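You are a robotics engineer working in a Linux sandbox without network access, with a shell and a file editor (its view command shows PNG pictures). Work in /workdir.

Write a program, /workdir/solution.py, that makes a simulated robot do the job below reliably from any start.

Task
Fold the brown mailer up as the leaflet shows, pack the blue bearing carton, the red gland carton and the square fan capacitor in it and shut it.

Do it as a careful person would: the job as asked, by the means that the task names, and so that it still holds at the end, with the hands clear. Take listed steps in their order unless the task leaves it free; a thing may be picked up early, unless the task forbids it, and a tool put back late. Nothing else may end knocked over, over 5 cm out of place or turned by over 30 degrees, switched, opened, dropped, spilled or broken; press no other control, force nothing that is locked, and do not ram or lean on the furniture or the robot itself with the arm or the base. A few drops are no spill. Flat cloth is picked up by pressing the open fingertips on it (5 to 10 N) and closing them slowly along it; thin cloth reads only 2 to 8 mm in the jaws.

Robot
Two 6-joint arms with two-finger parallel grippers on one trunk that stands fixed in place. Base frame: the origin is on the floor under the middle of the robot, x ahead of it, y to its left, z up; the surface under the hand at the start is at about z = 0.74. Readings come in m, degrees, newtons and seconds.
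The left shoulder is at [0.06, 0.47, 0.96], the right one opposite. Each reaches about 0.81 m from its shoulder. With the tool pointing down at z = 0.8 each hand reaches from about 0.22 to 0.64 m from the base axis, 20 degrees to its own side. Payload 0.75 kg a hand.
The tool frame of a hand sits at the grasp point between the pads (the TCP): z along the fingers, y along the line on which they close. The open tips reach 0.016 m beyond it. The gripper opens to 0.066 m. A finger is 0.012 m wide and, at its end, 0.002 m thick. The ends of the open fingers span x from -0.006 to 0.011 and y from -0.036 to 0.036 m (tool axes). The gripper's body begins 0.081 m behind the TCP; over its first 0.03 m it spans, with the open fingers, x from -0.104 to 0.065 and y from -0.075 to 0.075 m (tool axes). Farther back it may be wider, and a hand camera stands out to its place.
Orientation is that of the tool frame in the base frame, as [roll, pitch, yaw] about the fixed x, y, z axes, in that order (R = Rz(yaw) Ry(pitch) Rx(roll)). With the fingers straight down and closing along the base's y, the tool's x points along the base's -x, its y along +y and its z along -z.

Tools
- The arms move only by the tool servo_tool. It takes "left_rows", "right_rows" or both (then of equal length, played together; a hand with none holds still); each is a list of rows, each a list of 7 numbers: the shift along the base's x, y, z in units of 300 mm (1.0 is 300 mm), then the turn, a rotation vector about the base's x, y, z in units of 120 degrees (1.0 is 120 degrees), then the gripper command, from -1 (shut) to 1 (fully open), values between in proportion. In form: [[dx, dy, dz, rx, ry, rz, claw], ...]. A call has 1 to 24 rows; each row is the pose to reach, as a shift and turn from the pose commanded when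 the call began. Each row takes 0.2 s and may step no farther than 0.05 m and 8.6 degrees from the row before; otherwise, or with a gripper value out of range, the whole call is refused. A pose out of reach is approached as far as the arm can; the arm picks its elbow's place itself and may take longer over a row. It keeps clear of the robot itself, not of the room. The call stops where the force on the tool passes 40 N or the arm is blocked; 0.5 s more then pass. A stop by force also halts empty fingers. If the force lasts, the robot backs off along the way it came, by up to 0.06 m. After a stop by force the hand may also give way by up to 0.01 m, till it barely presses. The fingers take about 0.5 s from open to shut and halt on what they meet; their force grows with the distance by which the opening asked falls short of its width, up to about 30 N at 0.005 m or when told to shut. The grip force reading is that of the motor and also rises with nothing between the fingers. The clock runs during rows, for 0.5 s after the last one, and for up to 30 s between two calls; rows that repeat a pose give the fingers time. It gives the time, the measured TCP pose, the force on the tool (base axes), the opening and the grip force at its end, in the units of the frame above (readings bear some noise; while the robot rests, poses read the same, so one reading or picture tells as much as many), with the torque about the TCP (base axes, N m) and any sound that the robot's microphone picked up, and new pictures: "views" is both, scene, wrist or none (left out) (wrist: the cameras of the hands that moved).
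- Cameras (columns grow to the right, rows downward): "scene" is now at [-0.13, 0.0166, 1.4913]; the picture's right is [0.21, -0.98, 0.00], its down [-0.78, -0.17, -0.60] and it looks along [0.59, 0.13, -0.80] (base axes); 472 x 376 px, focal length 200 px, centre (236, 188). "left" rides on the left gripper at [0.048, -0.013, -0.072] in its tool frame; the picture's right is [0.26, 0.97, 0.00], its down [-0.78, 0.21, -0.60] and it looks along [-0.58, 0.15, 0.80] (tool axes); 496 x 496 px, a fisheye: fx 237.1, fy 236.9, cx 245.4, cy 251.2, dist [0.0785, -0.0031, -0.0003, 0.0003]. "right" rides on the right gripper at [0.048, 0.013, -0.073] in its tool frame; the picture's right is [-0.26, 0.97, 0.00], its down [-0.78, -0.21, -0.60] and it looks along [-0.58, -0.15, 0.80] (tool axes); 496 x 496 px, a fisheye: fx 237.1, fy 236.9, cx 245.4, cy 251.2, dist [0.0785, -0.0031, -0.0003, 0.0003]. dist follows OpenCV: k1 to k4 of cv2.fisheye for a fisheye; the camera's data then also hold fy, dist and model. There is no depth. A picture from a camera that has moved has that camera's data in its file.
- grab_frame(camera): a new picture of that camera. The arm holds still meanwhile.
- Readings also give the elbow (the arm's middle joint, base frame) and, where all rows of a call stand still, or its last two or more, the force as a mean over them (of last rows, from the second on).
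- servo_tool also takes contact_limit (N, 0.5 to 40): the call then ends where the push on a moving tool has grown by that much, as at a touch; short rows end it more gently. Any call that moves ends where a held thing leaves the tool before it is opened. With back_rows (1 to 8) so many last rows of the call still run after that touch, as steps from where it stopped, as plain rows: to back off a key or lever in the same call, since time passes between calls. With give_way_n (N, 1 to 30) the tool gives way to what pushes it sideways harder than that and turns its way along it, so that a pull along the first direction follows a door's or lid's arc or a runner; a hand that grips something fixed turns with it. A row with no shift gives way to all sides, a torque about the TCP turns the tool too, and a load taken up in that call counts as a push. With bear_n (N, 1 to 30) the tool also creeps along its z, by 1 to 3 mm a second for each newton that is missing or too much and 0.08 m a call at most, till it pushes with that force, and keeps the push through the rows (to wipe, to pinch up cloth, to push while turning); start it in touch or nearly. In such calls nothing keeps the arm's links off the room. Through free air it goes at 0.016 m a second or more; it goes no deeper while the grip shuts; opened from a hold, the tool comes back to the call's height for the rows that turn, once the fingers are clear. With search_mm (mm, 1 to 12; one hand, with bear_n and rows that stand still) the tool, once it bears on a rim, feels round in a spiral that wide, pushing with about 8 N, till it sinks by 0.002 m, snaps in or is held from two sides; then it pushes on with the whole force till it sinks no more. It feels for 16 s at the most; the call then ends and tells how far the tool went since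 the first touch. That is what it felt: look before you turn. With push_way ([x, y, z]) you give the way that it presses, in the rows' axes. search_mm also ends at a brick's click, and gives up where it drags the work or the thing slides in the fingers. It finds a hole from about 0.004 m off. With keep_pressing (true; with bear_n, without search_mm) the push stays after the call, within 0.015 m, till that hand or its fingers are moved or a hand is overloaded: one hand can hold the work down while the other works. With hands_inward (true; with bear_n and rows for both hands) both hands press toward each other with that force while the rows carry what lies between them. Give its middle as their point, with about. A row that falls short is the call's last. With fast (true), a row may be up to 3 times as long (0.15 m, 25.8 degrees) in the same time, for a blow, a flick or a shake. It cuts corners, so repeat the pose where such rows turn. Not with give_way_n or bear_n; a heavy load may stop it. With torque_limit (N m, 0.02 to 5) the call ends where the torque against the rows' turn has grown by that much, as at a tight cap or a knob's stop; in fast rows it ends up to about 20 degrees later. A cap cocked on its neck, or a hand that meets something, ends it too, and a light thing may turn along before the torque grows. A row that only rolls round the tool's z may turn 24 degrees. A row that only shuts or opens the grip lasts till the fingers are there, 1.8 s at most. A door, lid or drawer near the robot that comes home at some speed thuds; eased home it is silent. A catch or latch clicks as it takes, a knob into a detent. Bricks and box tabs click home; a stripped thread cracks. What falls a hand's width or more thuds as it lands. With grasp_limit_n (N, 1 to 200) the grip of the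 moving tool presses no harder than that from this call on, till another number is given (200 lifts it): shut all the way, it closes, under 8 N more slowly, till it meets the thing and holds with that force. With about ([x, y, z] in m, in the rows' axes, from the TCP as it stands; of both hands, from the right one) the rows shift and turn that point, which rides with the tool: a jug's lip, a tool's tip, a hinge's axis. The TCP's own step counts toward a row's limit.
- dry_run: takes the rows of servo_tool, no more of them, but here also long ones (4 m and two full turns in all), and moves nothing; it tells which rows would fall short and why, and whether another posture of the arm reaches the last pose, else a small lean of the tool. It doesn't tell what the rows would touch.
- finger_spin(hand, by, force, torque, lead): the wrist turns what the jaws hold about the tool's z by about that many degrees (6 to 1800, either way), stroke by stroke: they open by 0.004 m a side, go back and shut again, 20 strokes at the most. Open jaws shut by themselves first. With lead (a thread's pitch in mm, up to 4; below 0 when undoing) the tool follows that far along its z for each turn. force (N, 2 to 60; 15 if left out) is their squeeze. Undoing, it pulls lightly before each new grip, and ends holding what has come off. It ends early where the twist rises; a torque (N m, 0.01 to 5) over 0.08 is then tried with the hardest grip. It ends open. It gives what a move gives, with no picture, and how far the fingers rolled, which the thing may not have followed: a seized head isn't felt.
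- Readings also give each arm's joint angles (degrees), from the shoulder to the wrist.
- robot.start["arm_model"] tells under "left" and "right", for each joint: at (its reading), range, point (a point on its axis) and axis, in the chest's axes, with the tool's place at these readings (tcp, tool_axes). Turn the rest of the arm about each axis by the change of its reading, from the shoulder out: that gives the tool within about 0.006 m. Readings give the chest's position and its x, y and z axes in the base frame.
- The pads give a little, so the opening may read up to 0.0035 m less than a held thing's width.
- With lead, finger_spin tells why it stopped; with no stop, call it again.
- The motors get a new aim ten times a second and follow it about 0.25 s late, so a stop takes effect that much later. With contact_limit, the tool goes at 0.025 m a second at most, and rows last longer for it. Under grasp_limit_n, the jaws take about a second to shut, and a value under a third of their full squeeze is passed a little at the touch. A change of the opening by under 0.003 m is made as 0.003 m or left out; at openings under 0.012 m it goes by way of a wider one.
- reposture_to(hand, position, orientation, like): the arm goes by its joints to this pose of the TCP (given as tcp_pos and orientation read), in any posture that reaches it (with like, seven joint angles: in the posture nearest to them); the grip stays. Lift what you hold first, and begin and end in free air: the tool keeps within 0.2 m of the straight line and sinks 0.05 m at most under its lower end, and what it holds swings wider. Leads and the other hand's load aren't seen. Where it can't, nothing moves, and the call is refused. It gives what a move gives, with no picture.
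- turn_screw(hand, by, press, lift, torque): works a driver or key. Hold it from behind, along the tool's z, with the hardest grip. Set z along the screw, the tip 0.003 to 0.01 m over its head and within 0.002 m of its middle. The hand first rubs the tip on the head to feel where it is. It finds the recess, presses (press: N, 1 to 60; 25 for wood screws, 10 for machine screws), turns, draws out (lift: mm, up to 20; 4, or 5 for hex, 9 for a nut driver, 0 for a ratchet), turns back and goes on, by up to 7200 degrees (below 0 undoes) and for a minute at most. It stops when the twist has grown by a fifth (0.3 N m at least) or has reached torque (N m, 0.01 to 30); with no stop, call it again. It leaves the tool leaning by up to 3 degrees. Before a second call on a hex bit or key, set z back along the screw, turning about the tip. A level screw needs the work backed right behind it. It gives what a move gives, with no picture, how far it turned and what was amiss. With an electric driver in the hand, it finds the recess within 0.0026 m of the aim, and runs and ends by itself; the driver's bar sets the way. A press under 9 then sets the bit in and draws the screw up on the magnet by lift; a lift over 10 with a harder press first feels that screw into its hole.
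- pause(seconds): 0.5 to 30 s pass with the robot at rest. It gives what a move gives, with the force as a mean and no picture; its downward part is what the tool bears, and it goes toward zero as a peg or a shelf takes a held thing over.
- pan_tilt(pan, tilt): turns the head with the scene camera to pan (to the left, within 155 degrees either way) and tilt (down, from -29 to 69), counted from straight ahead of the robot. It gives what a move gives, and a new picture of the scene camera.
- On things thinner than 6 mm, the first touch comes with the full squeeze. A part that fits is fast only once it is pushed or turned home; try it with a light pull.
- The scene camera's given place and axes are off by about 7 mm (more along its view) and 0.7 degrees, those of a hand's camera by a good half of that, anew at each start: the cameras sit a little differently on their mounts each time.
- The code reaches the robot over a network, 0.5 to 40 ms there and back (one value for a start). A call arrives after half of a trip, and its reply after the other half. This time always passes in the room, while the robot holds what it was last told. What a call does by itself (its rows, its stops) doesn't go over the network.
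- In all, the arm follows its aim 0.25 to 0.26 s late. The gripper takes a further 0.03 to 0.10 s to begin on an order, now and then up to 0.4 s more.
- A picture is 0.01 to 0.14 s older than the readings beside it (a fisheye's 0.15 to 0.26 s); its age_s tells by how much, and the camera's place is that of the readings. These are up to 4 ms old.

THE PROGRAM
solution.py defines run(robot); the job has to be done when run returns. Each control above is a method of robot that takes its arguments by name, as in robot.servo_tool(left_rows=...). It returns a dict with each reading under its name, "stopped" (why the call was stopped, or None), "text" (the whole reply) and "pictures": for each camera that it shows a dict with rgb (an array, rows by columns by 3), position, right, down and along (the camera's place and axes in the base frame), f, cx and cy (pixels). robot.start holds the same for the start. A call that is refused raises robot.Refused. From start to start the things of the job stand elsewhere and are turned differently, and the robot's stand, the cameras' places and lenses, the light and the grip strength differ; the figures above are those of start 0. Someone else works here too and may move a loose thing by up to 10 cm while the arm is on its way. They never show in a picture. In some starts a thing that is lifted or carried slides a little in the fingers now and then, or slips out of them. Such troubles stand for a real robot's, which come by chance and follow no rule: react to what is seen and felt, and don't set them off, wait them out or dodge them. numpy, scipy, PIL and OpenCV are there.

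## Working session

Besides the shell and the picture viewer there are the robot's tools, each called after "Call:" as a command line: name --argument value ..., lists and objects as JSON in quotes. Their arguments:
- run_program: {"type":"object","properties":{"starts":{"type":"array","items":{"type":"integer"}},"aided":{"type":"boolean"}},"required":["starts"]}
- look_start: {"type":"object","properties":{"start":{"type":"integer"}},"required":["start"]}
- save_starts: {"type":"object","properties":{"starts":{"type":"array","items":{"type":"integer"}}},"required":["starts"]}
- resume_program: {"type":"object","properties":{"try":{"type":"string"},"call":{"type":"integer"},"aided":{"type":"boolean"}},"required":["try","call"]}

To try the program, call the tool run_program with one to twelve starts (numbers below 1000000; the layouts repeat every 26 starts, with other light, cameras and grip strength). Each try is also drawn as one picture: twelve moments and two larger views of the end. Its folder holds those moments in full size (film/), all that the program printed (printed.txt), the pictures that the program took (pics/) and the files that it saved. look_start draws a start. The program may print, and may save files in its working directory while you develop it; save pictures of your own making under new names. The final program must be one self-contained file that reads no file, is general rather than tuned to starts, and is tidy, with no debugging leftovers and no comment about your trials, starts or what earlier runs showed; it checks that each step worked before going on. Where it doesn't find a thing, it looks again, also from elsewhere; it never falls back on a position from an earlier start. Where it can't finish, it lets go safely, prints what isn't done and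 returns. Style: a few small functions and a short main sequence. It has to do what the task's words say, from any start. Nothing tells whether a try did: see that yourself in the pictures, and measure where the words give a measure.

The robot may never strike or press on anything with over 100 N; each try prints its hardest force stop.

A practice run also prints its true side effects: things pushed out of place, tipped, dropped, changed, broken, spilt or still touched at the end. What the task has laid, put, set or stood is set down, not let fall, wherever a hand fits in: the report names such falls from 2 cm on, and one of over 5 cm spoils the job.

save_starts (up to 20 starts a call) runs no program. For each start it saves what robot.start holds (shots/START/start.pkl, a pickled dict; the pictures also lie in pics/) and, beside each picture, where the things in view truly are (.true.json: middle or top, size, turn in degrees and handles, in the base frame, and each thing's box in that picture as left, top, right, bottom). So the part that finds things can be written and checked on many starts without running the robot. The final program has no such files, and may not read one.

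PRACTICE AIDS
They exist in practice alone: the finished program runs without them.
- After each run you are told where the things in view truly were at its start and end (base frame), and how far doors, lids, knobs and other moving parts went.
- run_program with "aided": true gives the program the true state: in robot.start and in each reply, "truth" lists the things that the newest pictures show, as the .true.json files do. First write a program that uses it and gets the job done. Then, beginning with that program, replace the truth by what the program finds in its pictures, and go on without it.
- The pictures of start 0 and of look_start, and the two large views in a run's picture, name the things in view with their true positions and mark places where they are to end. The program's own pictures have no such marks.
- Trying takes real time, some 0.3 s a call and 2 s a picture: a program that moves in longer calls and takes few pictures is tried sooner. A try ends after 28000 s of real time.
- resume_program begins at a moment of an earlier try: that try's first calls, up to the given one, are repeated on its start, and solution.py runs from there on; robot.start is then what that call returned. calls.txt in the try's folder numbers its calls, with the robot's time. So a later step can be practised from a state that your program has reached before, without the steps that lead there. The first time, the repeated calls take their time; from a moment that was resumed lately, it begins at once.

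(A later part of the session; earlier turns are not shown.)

Call:
run_program --starts '[5202,5204,5205,5206,5211,5213]'

```text
start 5202: the program ran to its end; ended at 1379 s after 843 calls; force stops 1, the hardest at 40 N; side effects: none; picture: runs/077_start5202/film.png
truly, at the start (base frame, m): brown mailer middle [0.265, 0.025, 0.741], turned -108.0 degrees; blue bearing carton middle [0.446, 0.383, 0.748], turned -71.0 degrees; brown mailer inside top [0.269, 0.024, 0.743], turned -108.0 degrees; red gland carton middle [0.489, 0.257, 0.749], turned -172.0 degrees; square fan capacitor middle [0.387, -0.239, 0.748], turned -104.0 degrees; brown mailer right back ear middle [0.31, -0.116, 0.741], turned to 0.0 degrees (shut 90.0, open 0.0); brown mailer right lid wing middle [0.397, -0.135, 0.741], turned to 0.0 degrees (shut 90.0, open 0.0); brown mailer back wall middle [0.349, -0.003, 0.741], turned to -0.0 degrees (shut 90.0, open 0.0); brown mailer lid middle [0.431, -0.03, 0.741], turned to -0.0 degrees (shut 90.0, open 0.0); brown mailer right outer wall middle [0.224, -0.098, 0.741], turned to -0.0 degrees (shut 90.0, open 0.0); brown mailer right wall top middle [0.213, -0.132, 0.741], turned to 0.0 degrees (shut 90.0, open 0.0); brown mailer right inner wall middle [0.203, -0.164, 0.741], turned to 0.0 degrees (shut 90.0, open 0.0); brown mailer tuck flap middle [0.51, -0.056, 0.741], turned to -0.0 degrees (shut 90.0, open 0.0); brown mailer right front ear middle [0.145, -0.062, 0.741], turned to -0.0 degrees (shut 90.0, open 0.0); brown mailer left lid wing middle [0.466, 0.074, 0.741], turned to 0.0 degrees (shut 90.0, open 0.0); brown mailer left back ear middle [0.385, 0.111, 0.741], turned to 0.0 degrees (shut 90.0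, open 0.0)
truly, at the end (base frame, m): blue bearing carton middle [0.367, -0.031, 0.751], turned 84.0 degrees; red gland carton middle [0.377, 0.039, 0.752], turned -5.0 degrees; brown mailer right wall top middle [0.392, -0.097, 0.805], turned to 88.9 degrees (shut 90.0, open 0.0); brown mailer left wall top middle [0.408, 0.093, 0.805], turned to 82.7 degrees (shut 90.0, open 0.0); brown mailer right lid wing middle [0.391, -0.089, 0.787], turned to 88.8 degrees (shut 90.0, open 0.0); brown mailer right outer wall middle [0.392, -0.1, 0.773], turned to 89.6 degrees (shut 90.0, open 0.0); brown mailer left lid wing middle [0.405, 0.085, 0.787], turned to 88.9 degrees (shut 90.0, open 0.0); brown mailer left outer wall middle [0.408, 0.096, 0.773], turned to 89.6 degrees (shut 90.0, open 0.0); brown mailer lid middle [0.401, -0.002, 0.81], turned to 83.0 degrees (shut 90.0, open 0.0); brown mailer tuck flap middle [0.347, 0.002, 0.788], turned to 96.0 degrees (shut 90.0, open 0.0); brown mailer front wall middle [0.343, 0.003, 0.773], turned to 89.6 degrees (shut 90.0, open 0.0); leaflet middle [0.683, -0.151, 0.873], turned -100.0 degrees
truly, parts that move: brown mailer right back ear turns from 90 (shut) to 0 (open) degrees: 0 at the start, -33.4 to 171.1 on the way, 89.5 at the end; brown mailer right lid wing turns from 90 (shut) to 0 (open) degrees: 0 at the start, -8 to 95.2 on the way, 88.8 at the end; brown mailer back wall turns from 90 (shut) to 0 (open) degrees: -0 at the start, -0.2 to 149.5 on the way, 91 at the end; brown mailer lid turns from 90 (shut) to 0 (open) degrees: -0 at the start, -0.2 to 83.1 on the way, 83 at the end; brown mailer right outer wall turns from 90 (shut) to 0 (open) degrees: -0 at the start, -0.2 to 90.5 on the way, 89.6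 at the end; brown mailer right wall top turns from 90 (shut) to 0 (open) degrees: 0 at the start, 0 to 99.3 on the way, 88.9 at the end; brown mailer right inner wall turns from 90 (shut) to 0 (open) degrees: 0 at the start, 0 to 112 on the way, 90.4 at the end; brown mailer tuck flap turns from 90 (shut) to 0 (open) degrees: -0 at the start, -0 to 134.4 on the way, 96 at the end
Stopped because the lid would not stay shut. Not done: shut the lid

start 5204: the program ran to its end; ended at 1328 s after 802 calls; force stops 0; side effects: none; picture: runs/077_start5204/film.png
truly, at the start (base frame, m): brown mailer middle [0.329, -0.042, 0.741], turned -128.0 degrees; blue bearing carton middle [0.478, 0.204, 0.748], turned -144.0 degrees; brown mailer inside top [0.332, -0.044, 0.743], turned -128.0 degrees; red gland carton middle [0.473, 0.348, 0.749], turned -106.0 degrees; square fan capacitor middle [0.329, -0.332, 0.748], turned -66.0 degrees; brown mailer left front ear middle [0.335, 0.106, 0.741], turned to -0.0 degrees (shut 90.0, open 0.0); brown mailer right outer wall middle [0.248, -0.144, 0.741], turned to -0.0 degrees (shut 90.0, open 0.0); brown mailer left outer wall middle [0.409, 0.06, 0.741], turned to -0.0 degrees (shut 90.0, open 0.0); brown mailer left wall top middle [0.431, 0.088, 0.741], turned to 0.0 degrees (shut 90.0, open 0.0); brown mailer right wall top middle [0.226, -0.171, 0.741], turned to 0.0 degrees (shut 90.0, open 0.0); brown mailer left inner wall middle [0.452, 0.115, 0.741], turned to 0.0 degrees (shut 90.0, open 0.0); brown mailer right front ear middle [0.186, -0.082, 0.741], turned to -0.0 degrees (shut 90.0, open 0.0); brown mailer right back ear middle [0.322, -0.189, 0.741], turned to 0.0 degrees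 (shut 90.0, open 0.0); brown mailer front wall middle [0.26, 0.013, 0.741], turned to 0.0 degrees (shut 90.0, open 0.0); brown mailer right inner wall middle [0.205, -0.198, 0.741], turned to 0.0 degrees (shut 90.0, open 0.0); brown mailer back wall middle [0.398, -0.096, 0.741], turned to -0.0 degrees (shut 90.0, open 0.0)
truly, at the end (base frame, m): brown mailer left wall top middle [0.42, 0.101, 0.805], turned to 88.5 degrees (shut 90.0, open 0.0); brown mailer right wall top middle [0.416, -0.09, 0.805], turned to 83.8 degrees (shut 90.0, open 0.0); brown mailer left outer wall middle [0.42, 0.104, 0.773], turned to 89.6 degrees (shut 90.0, open 0.0); brown mailer left lid wing middle [0.421, 0.093, 0.779], turned to 88.9 degrees (shut 90.0, open 0.0); brown mailer right outer wall middle [0.416, -0.093, 0.773], turned to 89.6 degrees (shut 90.0, open 0.0); brown mailer right inner wall middle [0.416, -0.086, 0.774], turned to 95.6 degrees (shut 90.0, open 0.0); blue motor stator middle [0.388, -0.84, 0.765], turned -90.0 degrees
truly, parts that move: brown mailer left front ear turns from 90 (shut) to 0 (open) degrees: -0 at the start, -76 to 172 on the way, 89.5 at the end; brown mailer right outer wall turns from 90 (shut) to 0 (open) degrees: -0 at the start, -0.2 to 90.4 on the way, 89.6 at the end; brown mailer left outer wall turns from 90 (shut) to 0 (open) degrees: -0 at the start, -0.2 to 90.5 on the way, 89.6 at the end; brown mailer left wall top turns from 90 (shut) to 0 (open) degrees: 0 at the start, 0 to 98.9 on the way, 88.5 at the end; brown mailer right wall top turns from 90 (shut) to 0 (open) degrees: 0 at the start, 0 to 99.5 on the way, 83.8 at the end; brown mailer left inner wall turns from 90 (shut) to 0 (open) degrees: 0 at the start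, 0 to 117.4 on the way, 90.9 at the end; brown mailer right front ear turns from 90 (shut) to 0 (open) degrees: -0 at the start, -75.7 to 172 on the way, 89.5 at the end; brown mailer right back ear turns from 90 (shut) to 0 (open) degrees: 0 at the start, -33.6 to 171.9 on the way, 89.5 at the end

start 5205: the program ran to its end; ended at 1444 s after 934 calls; force stops 0; side effects: none; picture: runs/077_start5205/film.png
truly, at the start (base frame, m): brown mailer middle [0.273, 0.075, 0.741], turned -61.0 degrees; blue bearing carton middle [0.296, 0.473, 0.748], turned -33.0 degrees; brown mailer inside top [0.277, 0.077, 0.743], turned -61.0 degrees; red gland carton middle [0.332, 0.367, 0.749], turned -158.0 degrees; square fan capacitor middle [0.226, -0.236, 0.748], turned -53.0 degrees; brown mailer right outer wall middle [0.336, -0.039, 0.741], turned to -0.0 degrees (shut 90.0, open 0.0); brown mailer right front ear middle [0.255, -0.072, 0.741], turned to -0.0 degrees (shut 90.0, open 0.0); brown mailer front wall middle [0.196, 0.033, 0.741], turned to 0.0 degrees (shut 90.0, open 0.0); brown mailer right wall top middle [0.353, -0.069, 0.741], turned to 0.0 degrees (shut 90.0, open 0.0); brown mailer right back ear middle [0.407, 0.012, 0.741], turned to 0.0 degrees (shut 90.0, open 0.0); brown mailer back wall middle [0.35, 0.118, 0.741], turned to -0.0 degrees (shut 90.0, open 0.0); brown mailer right inner wall middle [0.369, -0.099, 0.741], turned to 0.0 degrees (shut 90.0, open 0.0); brown mailer left outer wall middle [0.21, 0.189, 0.741], turned to -0.0 degrees (shut 90.0, open 0.0); brown mailer right lid wing middle [0.48, 0.063, 0.741], turned to 0.0 degrees (shut 90.0, open 0.0); brown mailer left front ear middle [0.139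, 0.138, 0.741], turned to -0.0 degrees (shut 90.0, open 0.0); brown mailer lid middle [0.426, 0.159, 0.741], turned to -0.0 degrees (shut 90.0, open 0.0)
truly, at the end (base frame, m): blue motor stator middle [0.338, -0.74, 0.765], turned -90.0 degrees; brown mailer left wall top middle [0.416, 0.108, 0.805], turned to 85.6 degrees (shut 90.0, open 0.0); brown mailer left outer wall middle [0.416, 0.112, 0.773], turned to 89.6 degrees (shut 90.0, open 0.0); brown mailer right wall top middle [0.414, -0.082, 0.805], turned to 86.4 degrees (shut 90.0, open 0.0); brown mailer left lid wing middle [0.417, 0.101, 0.779], turned to 89.0 degrees (shut 90.0, open 0.0); brown mailer right outer wall middle [0.414, -0.085, 0.773], turned to 89.6 degrees (shut 90.0, open 0.0); brown mailer right inner wall middle [0.414, -0.078, 0.774], turned to 93.0 degrees (shut 90.0, open 0.0); drive end shield middle [0.265, -0.83, 0.779], turned -90.0 degrees
truly, parts that move: brown mailer right outer wall turns from 90 (shut) to 0 (open) degrees: -0 at the start, -0.2 to 90.4 on the way, 89.6 at the end; brown mailer right front ear turns from 90 (shut) to 0 (open) degrees: -0 at the start, -76 to 172 on the way, 89.5 at the end; brown mailer front wall turns from 90 (shut) to 0 (open) degrees: 0 at the start, -0.1 to 161.3 on the way, 89.2 at the end; brown mailer right wall top turns from 90 (shut) to 0 (open) degrees: 0 at the start, 0 to 99.3 on the way, 86.4 at the end; brown mailer right back ear turns from 90 (shut) to 0 (open) degrees: 0 at the start, -32.5 to 172 on the way, 89.5 at the end; brown mailer back wall turns from 90 (shut) to 0 (open) degrees: -0 at the start, -0.1 to 149.9 on the way, 91.1 at the end; brown mailer right inner wall turns from 90 (shut) to 0 (open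) degrees: 0 at the start, -0.1 to 109.6 on the way, 93 at the end; brown mailer left outer wall turns from 90 (shut) to 0 (open) degrees: -0 at the start, -0.8 to 90.6 on the way, 89.6 at the end

start 5206: the program ran to its end; ended at 1348 s after 827 calls; force stops 1, the hardest at 40 N; side effects: none; picture: runs/077_start5206/film.png
truly, at the start (base frame, m): brown mailer middle [0.357, -0.038, 0.741], turned -84.0 degrees; blue bearing carton middle [0.251, 0.204, 0.748], turned 79.0 degrees; brown mailer inside top [0.361, -0.037, 0.743], turned -84.0 degrees; red gland carton middle [0.317, 0.258, 0.749], turned 177.0 degrees; square fan capacitor middle [0.269, -0.291, 0.748], turned 173.0 degrees; brown mailer left wall top middle [0.338, 0.126, 0.741], turned to 0.0 degrees (shut 90.0, open 0.0); brown mailer left outer wall middle [0.342, 0.092, 0.741], turned to -0.0 degrees (shut 90.0, open 0.0); brown mailer left inner wall middle [0.334, 0.16, 0.741], turned to 0.0 degrees (shut 90.0, open 0.0); brown mailer left front ear middle [0.257, 0.072, 0.741], turned to -0.0 degrees (shut 90.0, open 0.0); brown mailer left back ear middle [0.429, 0.091, 0.741], turned to 0.0 degrees (shut 90.0, open 0.0); brown mailer right outer wall middle [0.371, -0.167, 0.741], turned to -0.0 degrees (shut 90.0, open 0.0); brown mailer right front ear middle [0.284, -0.166, 0.741], turned to -0.0 degrees (shut 90.0, open 0.0); brown mailer right wall top middle [0.375, -0.201, 0.741], turned to 0.0 degrees (shut 90.0, open 0.0); brown mailer front wall middle [0.269, -0.047, 0.741], turned to 0.0 degrees (shut 90.0, open 0.0); brown mailer right inner wall middle [0.379, -0.236, 0.741], turned to 0.0 degrees (shut 90.0, open 0.0); brown mailer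 right back ear middle [0.456, -0.147, 0.741], turned to 0.0 degrees (shut 90.0, open 0.0)
truly, at the end (base frame, m): brown mailer left wall top middle [0.419, 0.103, 0.804], turned to 92.9 degrees (shut 90.0, open 0.0); brown mailer right wall top middle [0.415, -0.088, 0.805], turned to 83.4 degrees (shut 90.0, open 0.0); brown mailer left outer wall middle [0.419, 0.106, 0.773], turned to 89.6 degrees (shut 90.0, open 0.0); brown mailer right outer wall middle [0.415, -0.091, 0.773], turned to 89.6 degrees (shut 90.0, open 0.0); brown mailer left lid wing middle [0.42, 0.095, 0.779], turned to 89.0 degrees (shut 90.0, open 0.0); brown mailer right inner wall middle [0.415, -0.084, 0.774], turned to 95.9 degrees (shut 90.0, open 0.0); blue motor stator middle [0.388, -0.84, 0.765], turned -90.0 degrees
truly, parts that move: brown mailer left wall top turns from 90 (shut) to 0 (open) degrees: 0 at the start, -0.1 to 98.3 on the way, 92.9 at the end; brown mailer left outer wall turns from 90 (shut) to 0 (open) degrees: -0 at the start, -0.4 to 90.4 on the way, 89.6 at the end; brown mailer left inner wall turns from 90 (shut) to 0 (open) degrees: 0 at the start, 0 to 104.9 on the way, 86.4 at the end; brown mailer left front ear turns from 90 (shut) to 0 (open) degrees: -0 at the start, -75.8 to 172 on the way, 89.5 at the end; brown mailer left back ear turns from 90 (shut) to 0 (open) degrees: 0 at the start, -39.3 to 168.9 on the way, 89.5 at the end; brown mailer right outer wall turns from 90 (shut) to 0 (open) degrees: -0 at the start, -0.2 to 90.5 on the way, 89.6 at the end; brown mailer right front ear turns from 90 (shut) to 0 (open) degrees: -0 at the start, -75.6 to 172 on the way, 89.5 at the end; brown mailer right wall top turns from 90 (shut) to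 0 (open) degrees: 0 at the start, -0.1 to 99.4 on the way, 83.4 at the end

start 5211: the program ran to its end; ended at 1297 s after 790 calls; force stops 0; side effects: blue bearing carton was let fall 2 cm into its place; picture: runs/077_start5211/film.png
truly, at the start (base frame, m): brown mailer middle [0.318, 0.008, 0.741], turned -100.0 degrees; blue bearing carton middle [0.398, 0.419, 0.748], turned 154.0 degrees; brown mailer inside top [0.322, 0.007, 0.743], turned -100.0 degrees; red gland carton middle [0.505, 0.319, 0.749], turned 122.0 degrees; square fan capacitor middle [0.366, -0.311, 0.748], turned -84.0 degrees; brown mailer right outer wall middle [0.295, -0.12, 0.741], turned to -0.0 degrees (shut 90.0, open 0.0); brown mailer right front ear middle [0.211, -0.094, 0.741], turned to -0.0 degrees (shut 90.0, open 0.0); brown mailer left inner wall middle [0.354, 0.204, 0.741], turned to 0.0 degrees (shut 90.0, open 0.0); brown mailer front wall middle [0.232, 0.024, 0.741], turned to 0.0 degrees (shut 90.0, open 0.0); brown mailer right wall top middle [0.289, -0.154, 0.741], turned to 0.0 degrees (shut 90.0, open 0.0); brown mailer left wall top middle [0.348, 0.17, 0.741], turned to 0.0 degrees (shut 90.0, open 0.0); brown mailer right back ear middle [0.382, -0.125, 0.741], turned to 0.0 degrees (shut 90.0, open 0.0); brown mailer back wall middle [0.405, -0.008, 0.741], turned to -0.0 degrees (shut 90.0, open 0.0); brown mailer left outer wall middle [0.341, 0.136, 0.741], turned to -0.0 degrees (shut 90.0, open 0.0); brown mailer right inner wall middle [0.282, -0.188, 0.741], turned to 0.0 degrees (shut 90.0, open 0.0); brown mailer left front ear middle [0.254, 0.142, 0.741], turned to -0.0 degrees (shut 90.0, open 0.0)
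truly, at the end (base frame, m): blue motor stator middle [0.388, -0.79, 0.765], turned -90.0 degrees; brown mailer left wall top middle [0.423, 0.1, 0.805], turned to 87.3 degrees (shut 90.0, open 0.0); brown mailer left outer wall middle [0.423, 0.103, 0.773], turned to 89.6 degrees (shut 90.0, open 0.0); brown mailer right wall top middle [0.419, -0.091, 0.805], turned to 90.2 degrees (shut 90.0, open 0.0); brown mailer left inner wall middle [0.423, 0.096, 0.774], turned to 92.1 degrees (shut 90.0, open 0.0); brown mailer left lid wing middle [0.424, 0.092, 0.779], turned to 89.0 degrees (shut 90.0, open 0.0); brown mailer right outer wall middle [0.419, -0.094, 0.773], turned to 89.6 degrees (shut 90.0, open 0.0); brown mailer right inner wall middle [0.419, -0.087, 0.773], turned to 89.2 degrees (shut 90.0, open 0.0)
truly, parts that move: brown mailer right outer wall turns from 90 (shut) to 0 (open) degrees: -0 at the start, -0.1 to 90.5 on the way, 89.6 at the end; brown mailer right front ear turns from 90 (shut) to 0 (open) degrees: -0 at the start, -75.3 to 172 on the way, 89.5 at the end; brown mailer left inner wall turns from 90 (shut) to 0 (open) degrees: 0 at the start, 0 to 111.5 on the way, 92.1 at the end; brown mailer front wall turns from 90 (shut) to 0 (open) degrees: 0 at the start, -0.1 to 161.2 on the way, 89.3 at the end; brown mailer right wall top turns from 90 (shut) to 0 (open) degrees: 0 at the start, -0.4 to 99.5 on the way, 90.2 at the end; brown mailer left wall top turns from 90 (shut) to 0 (open) degrees: 0 at the start, 0 to 99.3 on the way, 87.3 at the end; brown mailer right back ear turns from 90 (shut) to 0 (open) degrees: 0 at the start, -33.6 to 172 on the way, 89.5 at the end; brown mailer back wall turns from 90 (shut) to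 0 (open) degrees: -0 at the start, -0 to 150.1 on the way, 91.1 at the end

start 5213: the program ran to its end; ended at 1350 s after 824 calls; force stops 0; side effects: none; picture: runs/077_start5213/film.png
truly, at the start (base frame, m): brown mailer middle [0.351, 0.086, 0.741], turned -119.0 degrees; blue bearing carton middle [0.578, 0.335, 0.748], turned -102.0 degrees; brown mailer inside top [0.355, 0.084, 0.743], turned -119.0 degrees; red gland carton middle [0.438, 0.346, 0.749], turned -101.0 degrees; square fan capacitor middle [0.246, -0.379, 0.748], turned -128.0 degrees; brown mailer right back ear middle [0.368, -0.061, 0.741], turned to 0.0 degrees (shut 90.0, open 0.0); brown mailer right outer wall middle [0.287, -0.027, 0.741], turned to -0.0 degrees (shut 90.0, open 0.0); brown mailer right wall top middle [0.27, -0.057, 0.741], turned to 0.0 degrees (shut 90.0, open 0.0); brown mailer left inner wall middle [0.449, 0.26, 0.741], turned to 0.0 degrees (shut 90.0, open 0.0); brown mailer right inner wall middle [0.253, -0.087, 0.741], turned to 0.0 degrees (shut 90.0, open 0.0); brown mailer right lid wing middle [0.449, -0.096, 0.741], turned to 0.0 degrees (shut 90.0, open 0.0); brown mailer left wall top middle [0.432, 0.23, 0.741], turned to 0.0 degrees (shut 90.0, open 0.0); brown mailer left front ear middle [0.335, 0.233, 0.741], turned to -0.0 degrees (shut 90.0, open 0.0); brown mailer back wall middle [0.428, 0.043, 0.741], turned to -0.0 degrees (shut 90.0, open 0.0); brown mailer left outer wall middle [0.415, 0.199, 0.741], turned to -0.0 degrees (shut 90.0, open 0.0); brown mailer right front ear middle [0.217, 0.024, 0.741], turned to -0.0 degrees (shut 90.0, open 0.0)
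truly, at the end (base frame, m): blue motor stator middle [0.338, -0.79, 0.765], turned -90.0 degrees; brown mailer left wall top middle [0.413, 0.105, 0.805], turned to 88.0 degrees (shut 90.0, open 0.0); brown mailer right wall top middle [0.407, -0.086, 0.805], turned to 84.6 degrees (shut 90.0, open 0.0); brown mailer left outer wall middle [0.413, 0.108, 0.773], turned to 89.6 degrees (shut 90.0, open 0.0); brown mailer left inner wall middle [0.413, 0.101, 0.774], turned to 91.3 degrees (shut 90.0, open 0.0); brown mailer left lid wing middle [0.413, 0.097, 0.779], turned to 89.0 degrees (shut 90.0, open 0.0); brown mailer right outer wall middle [0.407, -0.089, 0.773], turned to 89.6 degrees (shut 90.0, open 0.0); brown mailer right inner wall middle [0.408, -0.082, 0.774], turned to 94.7 degrees (shut 90.0, open 0.0)
truly, parts that move: brown mailer right back ear turns from 90 (shut) to 0 (open) degrees: 0 at the start, -33.9 to 169.5 on the way, 89.5 at the end; brown mailer right outer wall turns from 90 (shut) to 0 (open) degrees: -0 at the start, -0.1 to 90.5 on the way, 89.6 at the end; brown mailer right wall top turns from 90 (shut) to 0 (open) degrees: 0 at the start, -0.5 to 99.6 on the way, 84.6 at the end; brown mailer left inner wall turns from 90 (shut) to 0 (open) degrees: 0 at the start, 0 to 108.4 on the way, 91.3 at the end; brown mailer right inner wall turns from 90 (shut) to 0 (open) degrees: 0 at the start, 0 to 110.8 on the way, 94.7 at the end; brown mailer right lid wing turns from 90 (shut) to 0 (open) degrees: 0 at the start, -6.1 to 95.3 on the way, 89 at the end; brown mailer left wall top turns from 90 (shut) to 0 (open) degrees: 0 at the start, -0.1 to 98.1 on the way, 88 at the end; brown mailer left front ear turns from 90 (shut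) to 0 (open) degrees: -0 at the start, -75.6 to 172 on the way, 89.5 at the end
```

```bash
cd /workdir
D=runs/077_start5202; grep -v "servo_tool$\|grab_frame$" $D/calls.txt | tr '\n' ';'; echo; tail -48 $D/calls.txt | sed 's/ s servo_tool//' | tr '\n' ';'; echo; ls $D/pics | grep png | tail -14 | tr '\n' ' '; grep -v "servo_tool$\|grab_frame$" runs/077_start5206/calls.txt | tr '\n' ';'; python3 - <<'EOF'
from PIL import Image, ImageDraw
import glob,os
fs=sorted(glob.glob('runs/077_start5202/pics/*.png'))[-10:]
fs=[f for f in fs if 'scene' in f][:3]+[fs[1],fs[-2],fs[-1]]
W=Image.new('RGB',(1350,900))
for k,f in enumerate(fs):
    im=Image.open(f).convert('RGB')
    im=im.crop((181,115,291,225)) if 'scene' in f else im.rotate(180)
    im=im.resize((450,450),Image.LANCZOS); ImageDraw.Draw(im).text((2,2),os.path.basename(f),fill=(255,0,0))
    W.paste(im,(450*(k%3),450*(k//3)))
W.save('v/a.png')
EOF
```

```text
1 1.3 s reposture_to;2 3.1 s reposture_to;3 4.3 s pan_tilt;563 892.3 s reposture_to;564 893.0 s reposture_to;758 1238.2 s reposture_to;759 1239.0 s reposture_to;
796 1317.7;797 1317.8 s grab_frame;798 1317.8 s grab_frame;799 1321.8;800 1323.4;801 1324.5;802 1325.7;803 1326.8;804 1328.3;805 1329.7;806 1330.8;807 1332.0;808 1333.3;809 1334.4;810 1335.6;811 1336.9;812 1338.8;813 1340.5;814 1341.6;815 1342.9;816 1344.6;817 1345.7;818 1347.1;819 1348.2;820 1349.4;821 1351.3;822 1353.0;823 1354.1;824 1355.4;825 1356.6;826 1357.7;827 1358.8;828 1360.4;829 1361.9;830 1363.5;831 1365.0;832 1366.5;833 1368.7;834 1373.0;835 1373.1 s grab_frame;836 1373.1 s grab_frame;837 1373.2 s grab_frame;838 1374.1 s grab_frame;839 1374.1 s grab_frame;840 1374.2 s grab_frame;841 1376.2;842 1377.7;843 1379.1;
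747_right.png 790_scene.png 791_left.png 792_right.png 820_scene.png 821_right.png 843_scene.png 844_left.png 881_scene.png 882_left.png 883_right.png 884_scene.png 885_left.png 886_right.png 1 1.7 s reposture_to;2 3.4 s reposture_to;3 4.5 s pan_tilt;357 508.7 s reposture_to;358 509.5 s reposture_to;503 794.0 s reposture_to;504 794.7 s reposture_to;559 882.9 s reposture_to;560 883.7 s reposture_to;
```

View /workdir/v/a.png

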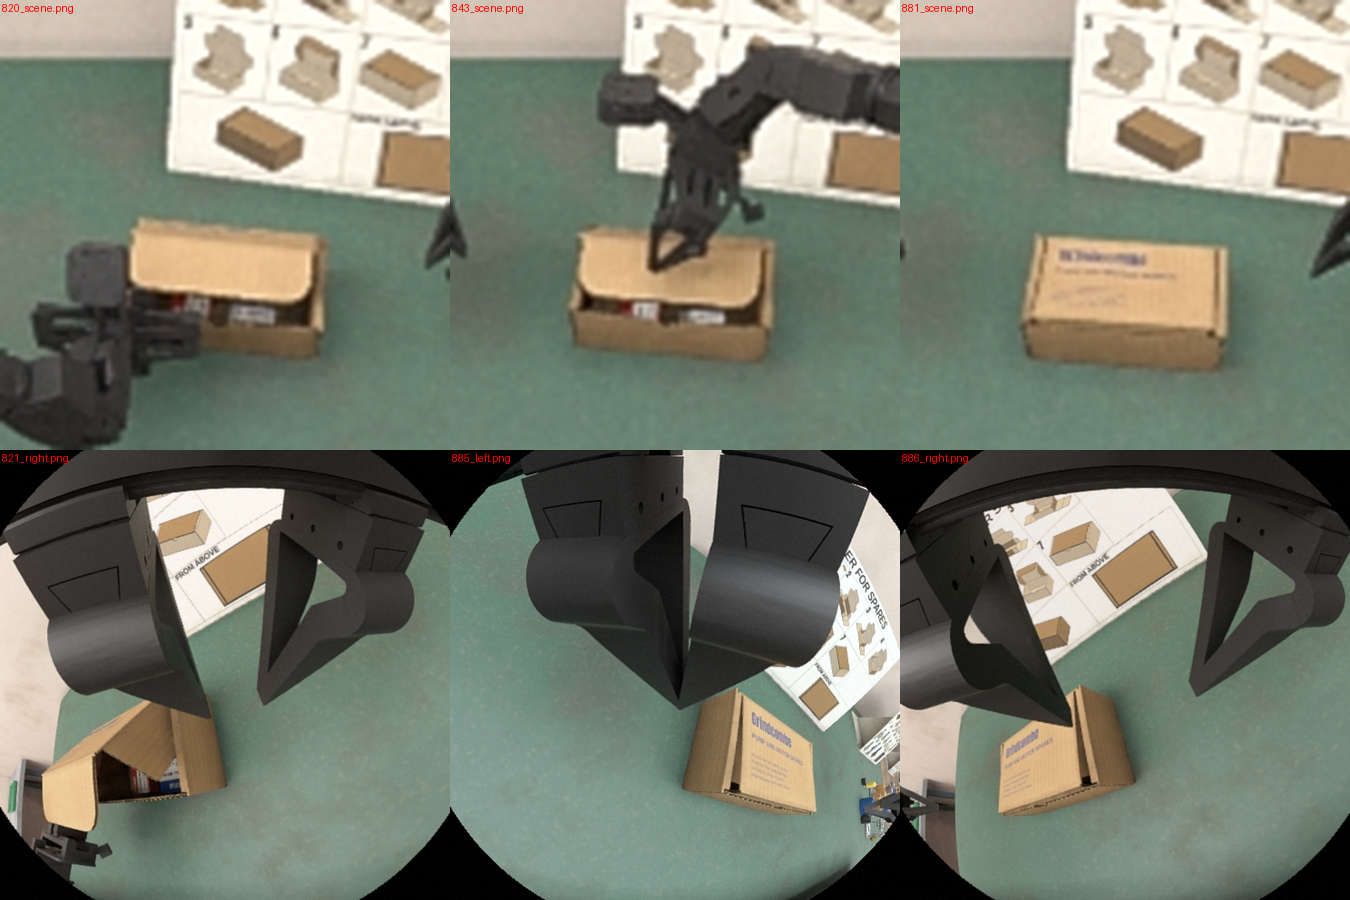

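```bash
cd /workdir && cmp solution.py final_076.py && echo same && ls runs | tail -20 && wc -l lib.py job.py final.py
```

```text
same
071_start2620
071_start2621
071_start2622
071_start2623
072_start2620
073_start2620
074_start2620
075_start2620
076_start2600
076_start2601
076_start2603
076_start2620
076_start2624
076_start2625
077_start5202
077_start5204
077_start5205
077_start5206
077_start5211
077_start5213
   693 lib.py
   804 job.py
  1586 final.py
  3083 total
```

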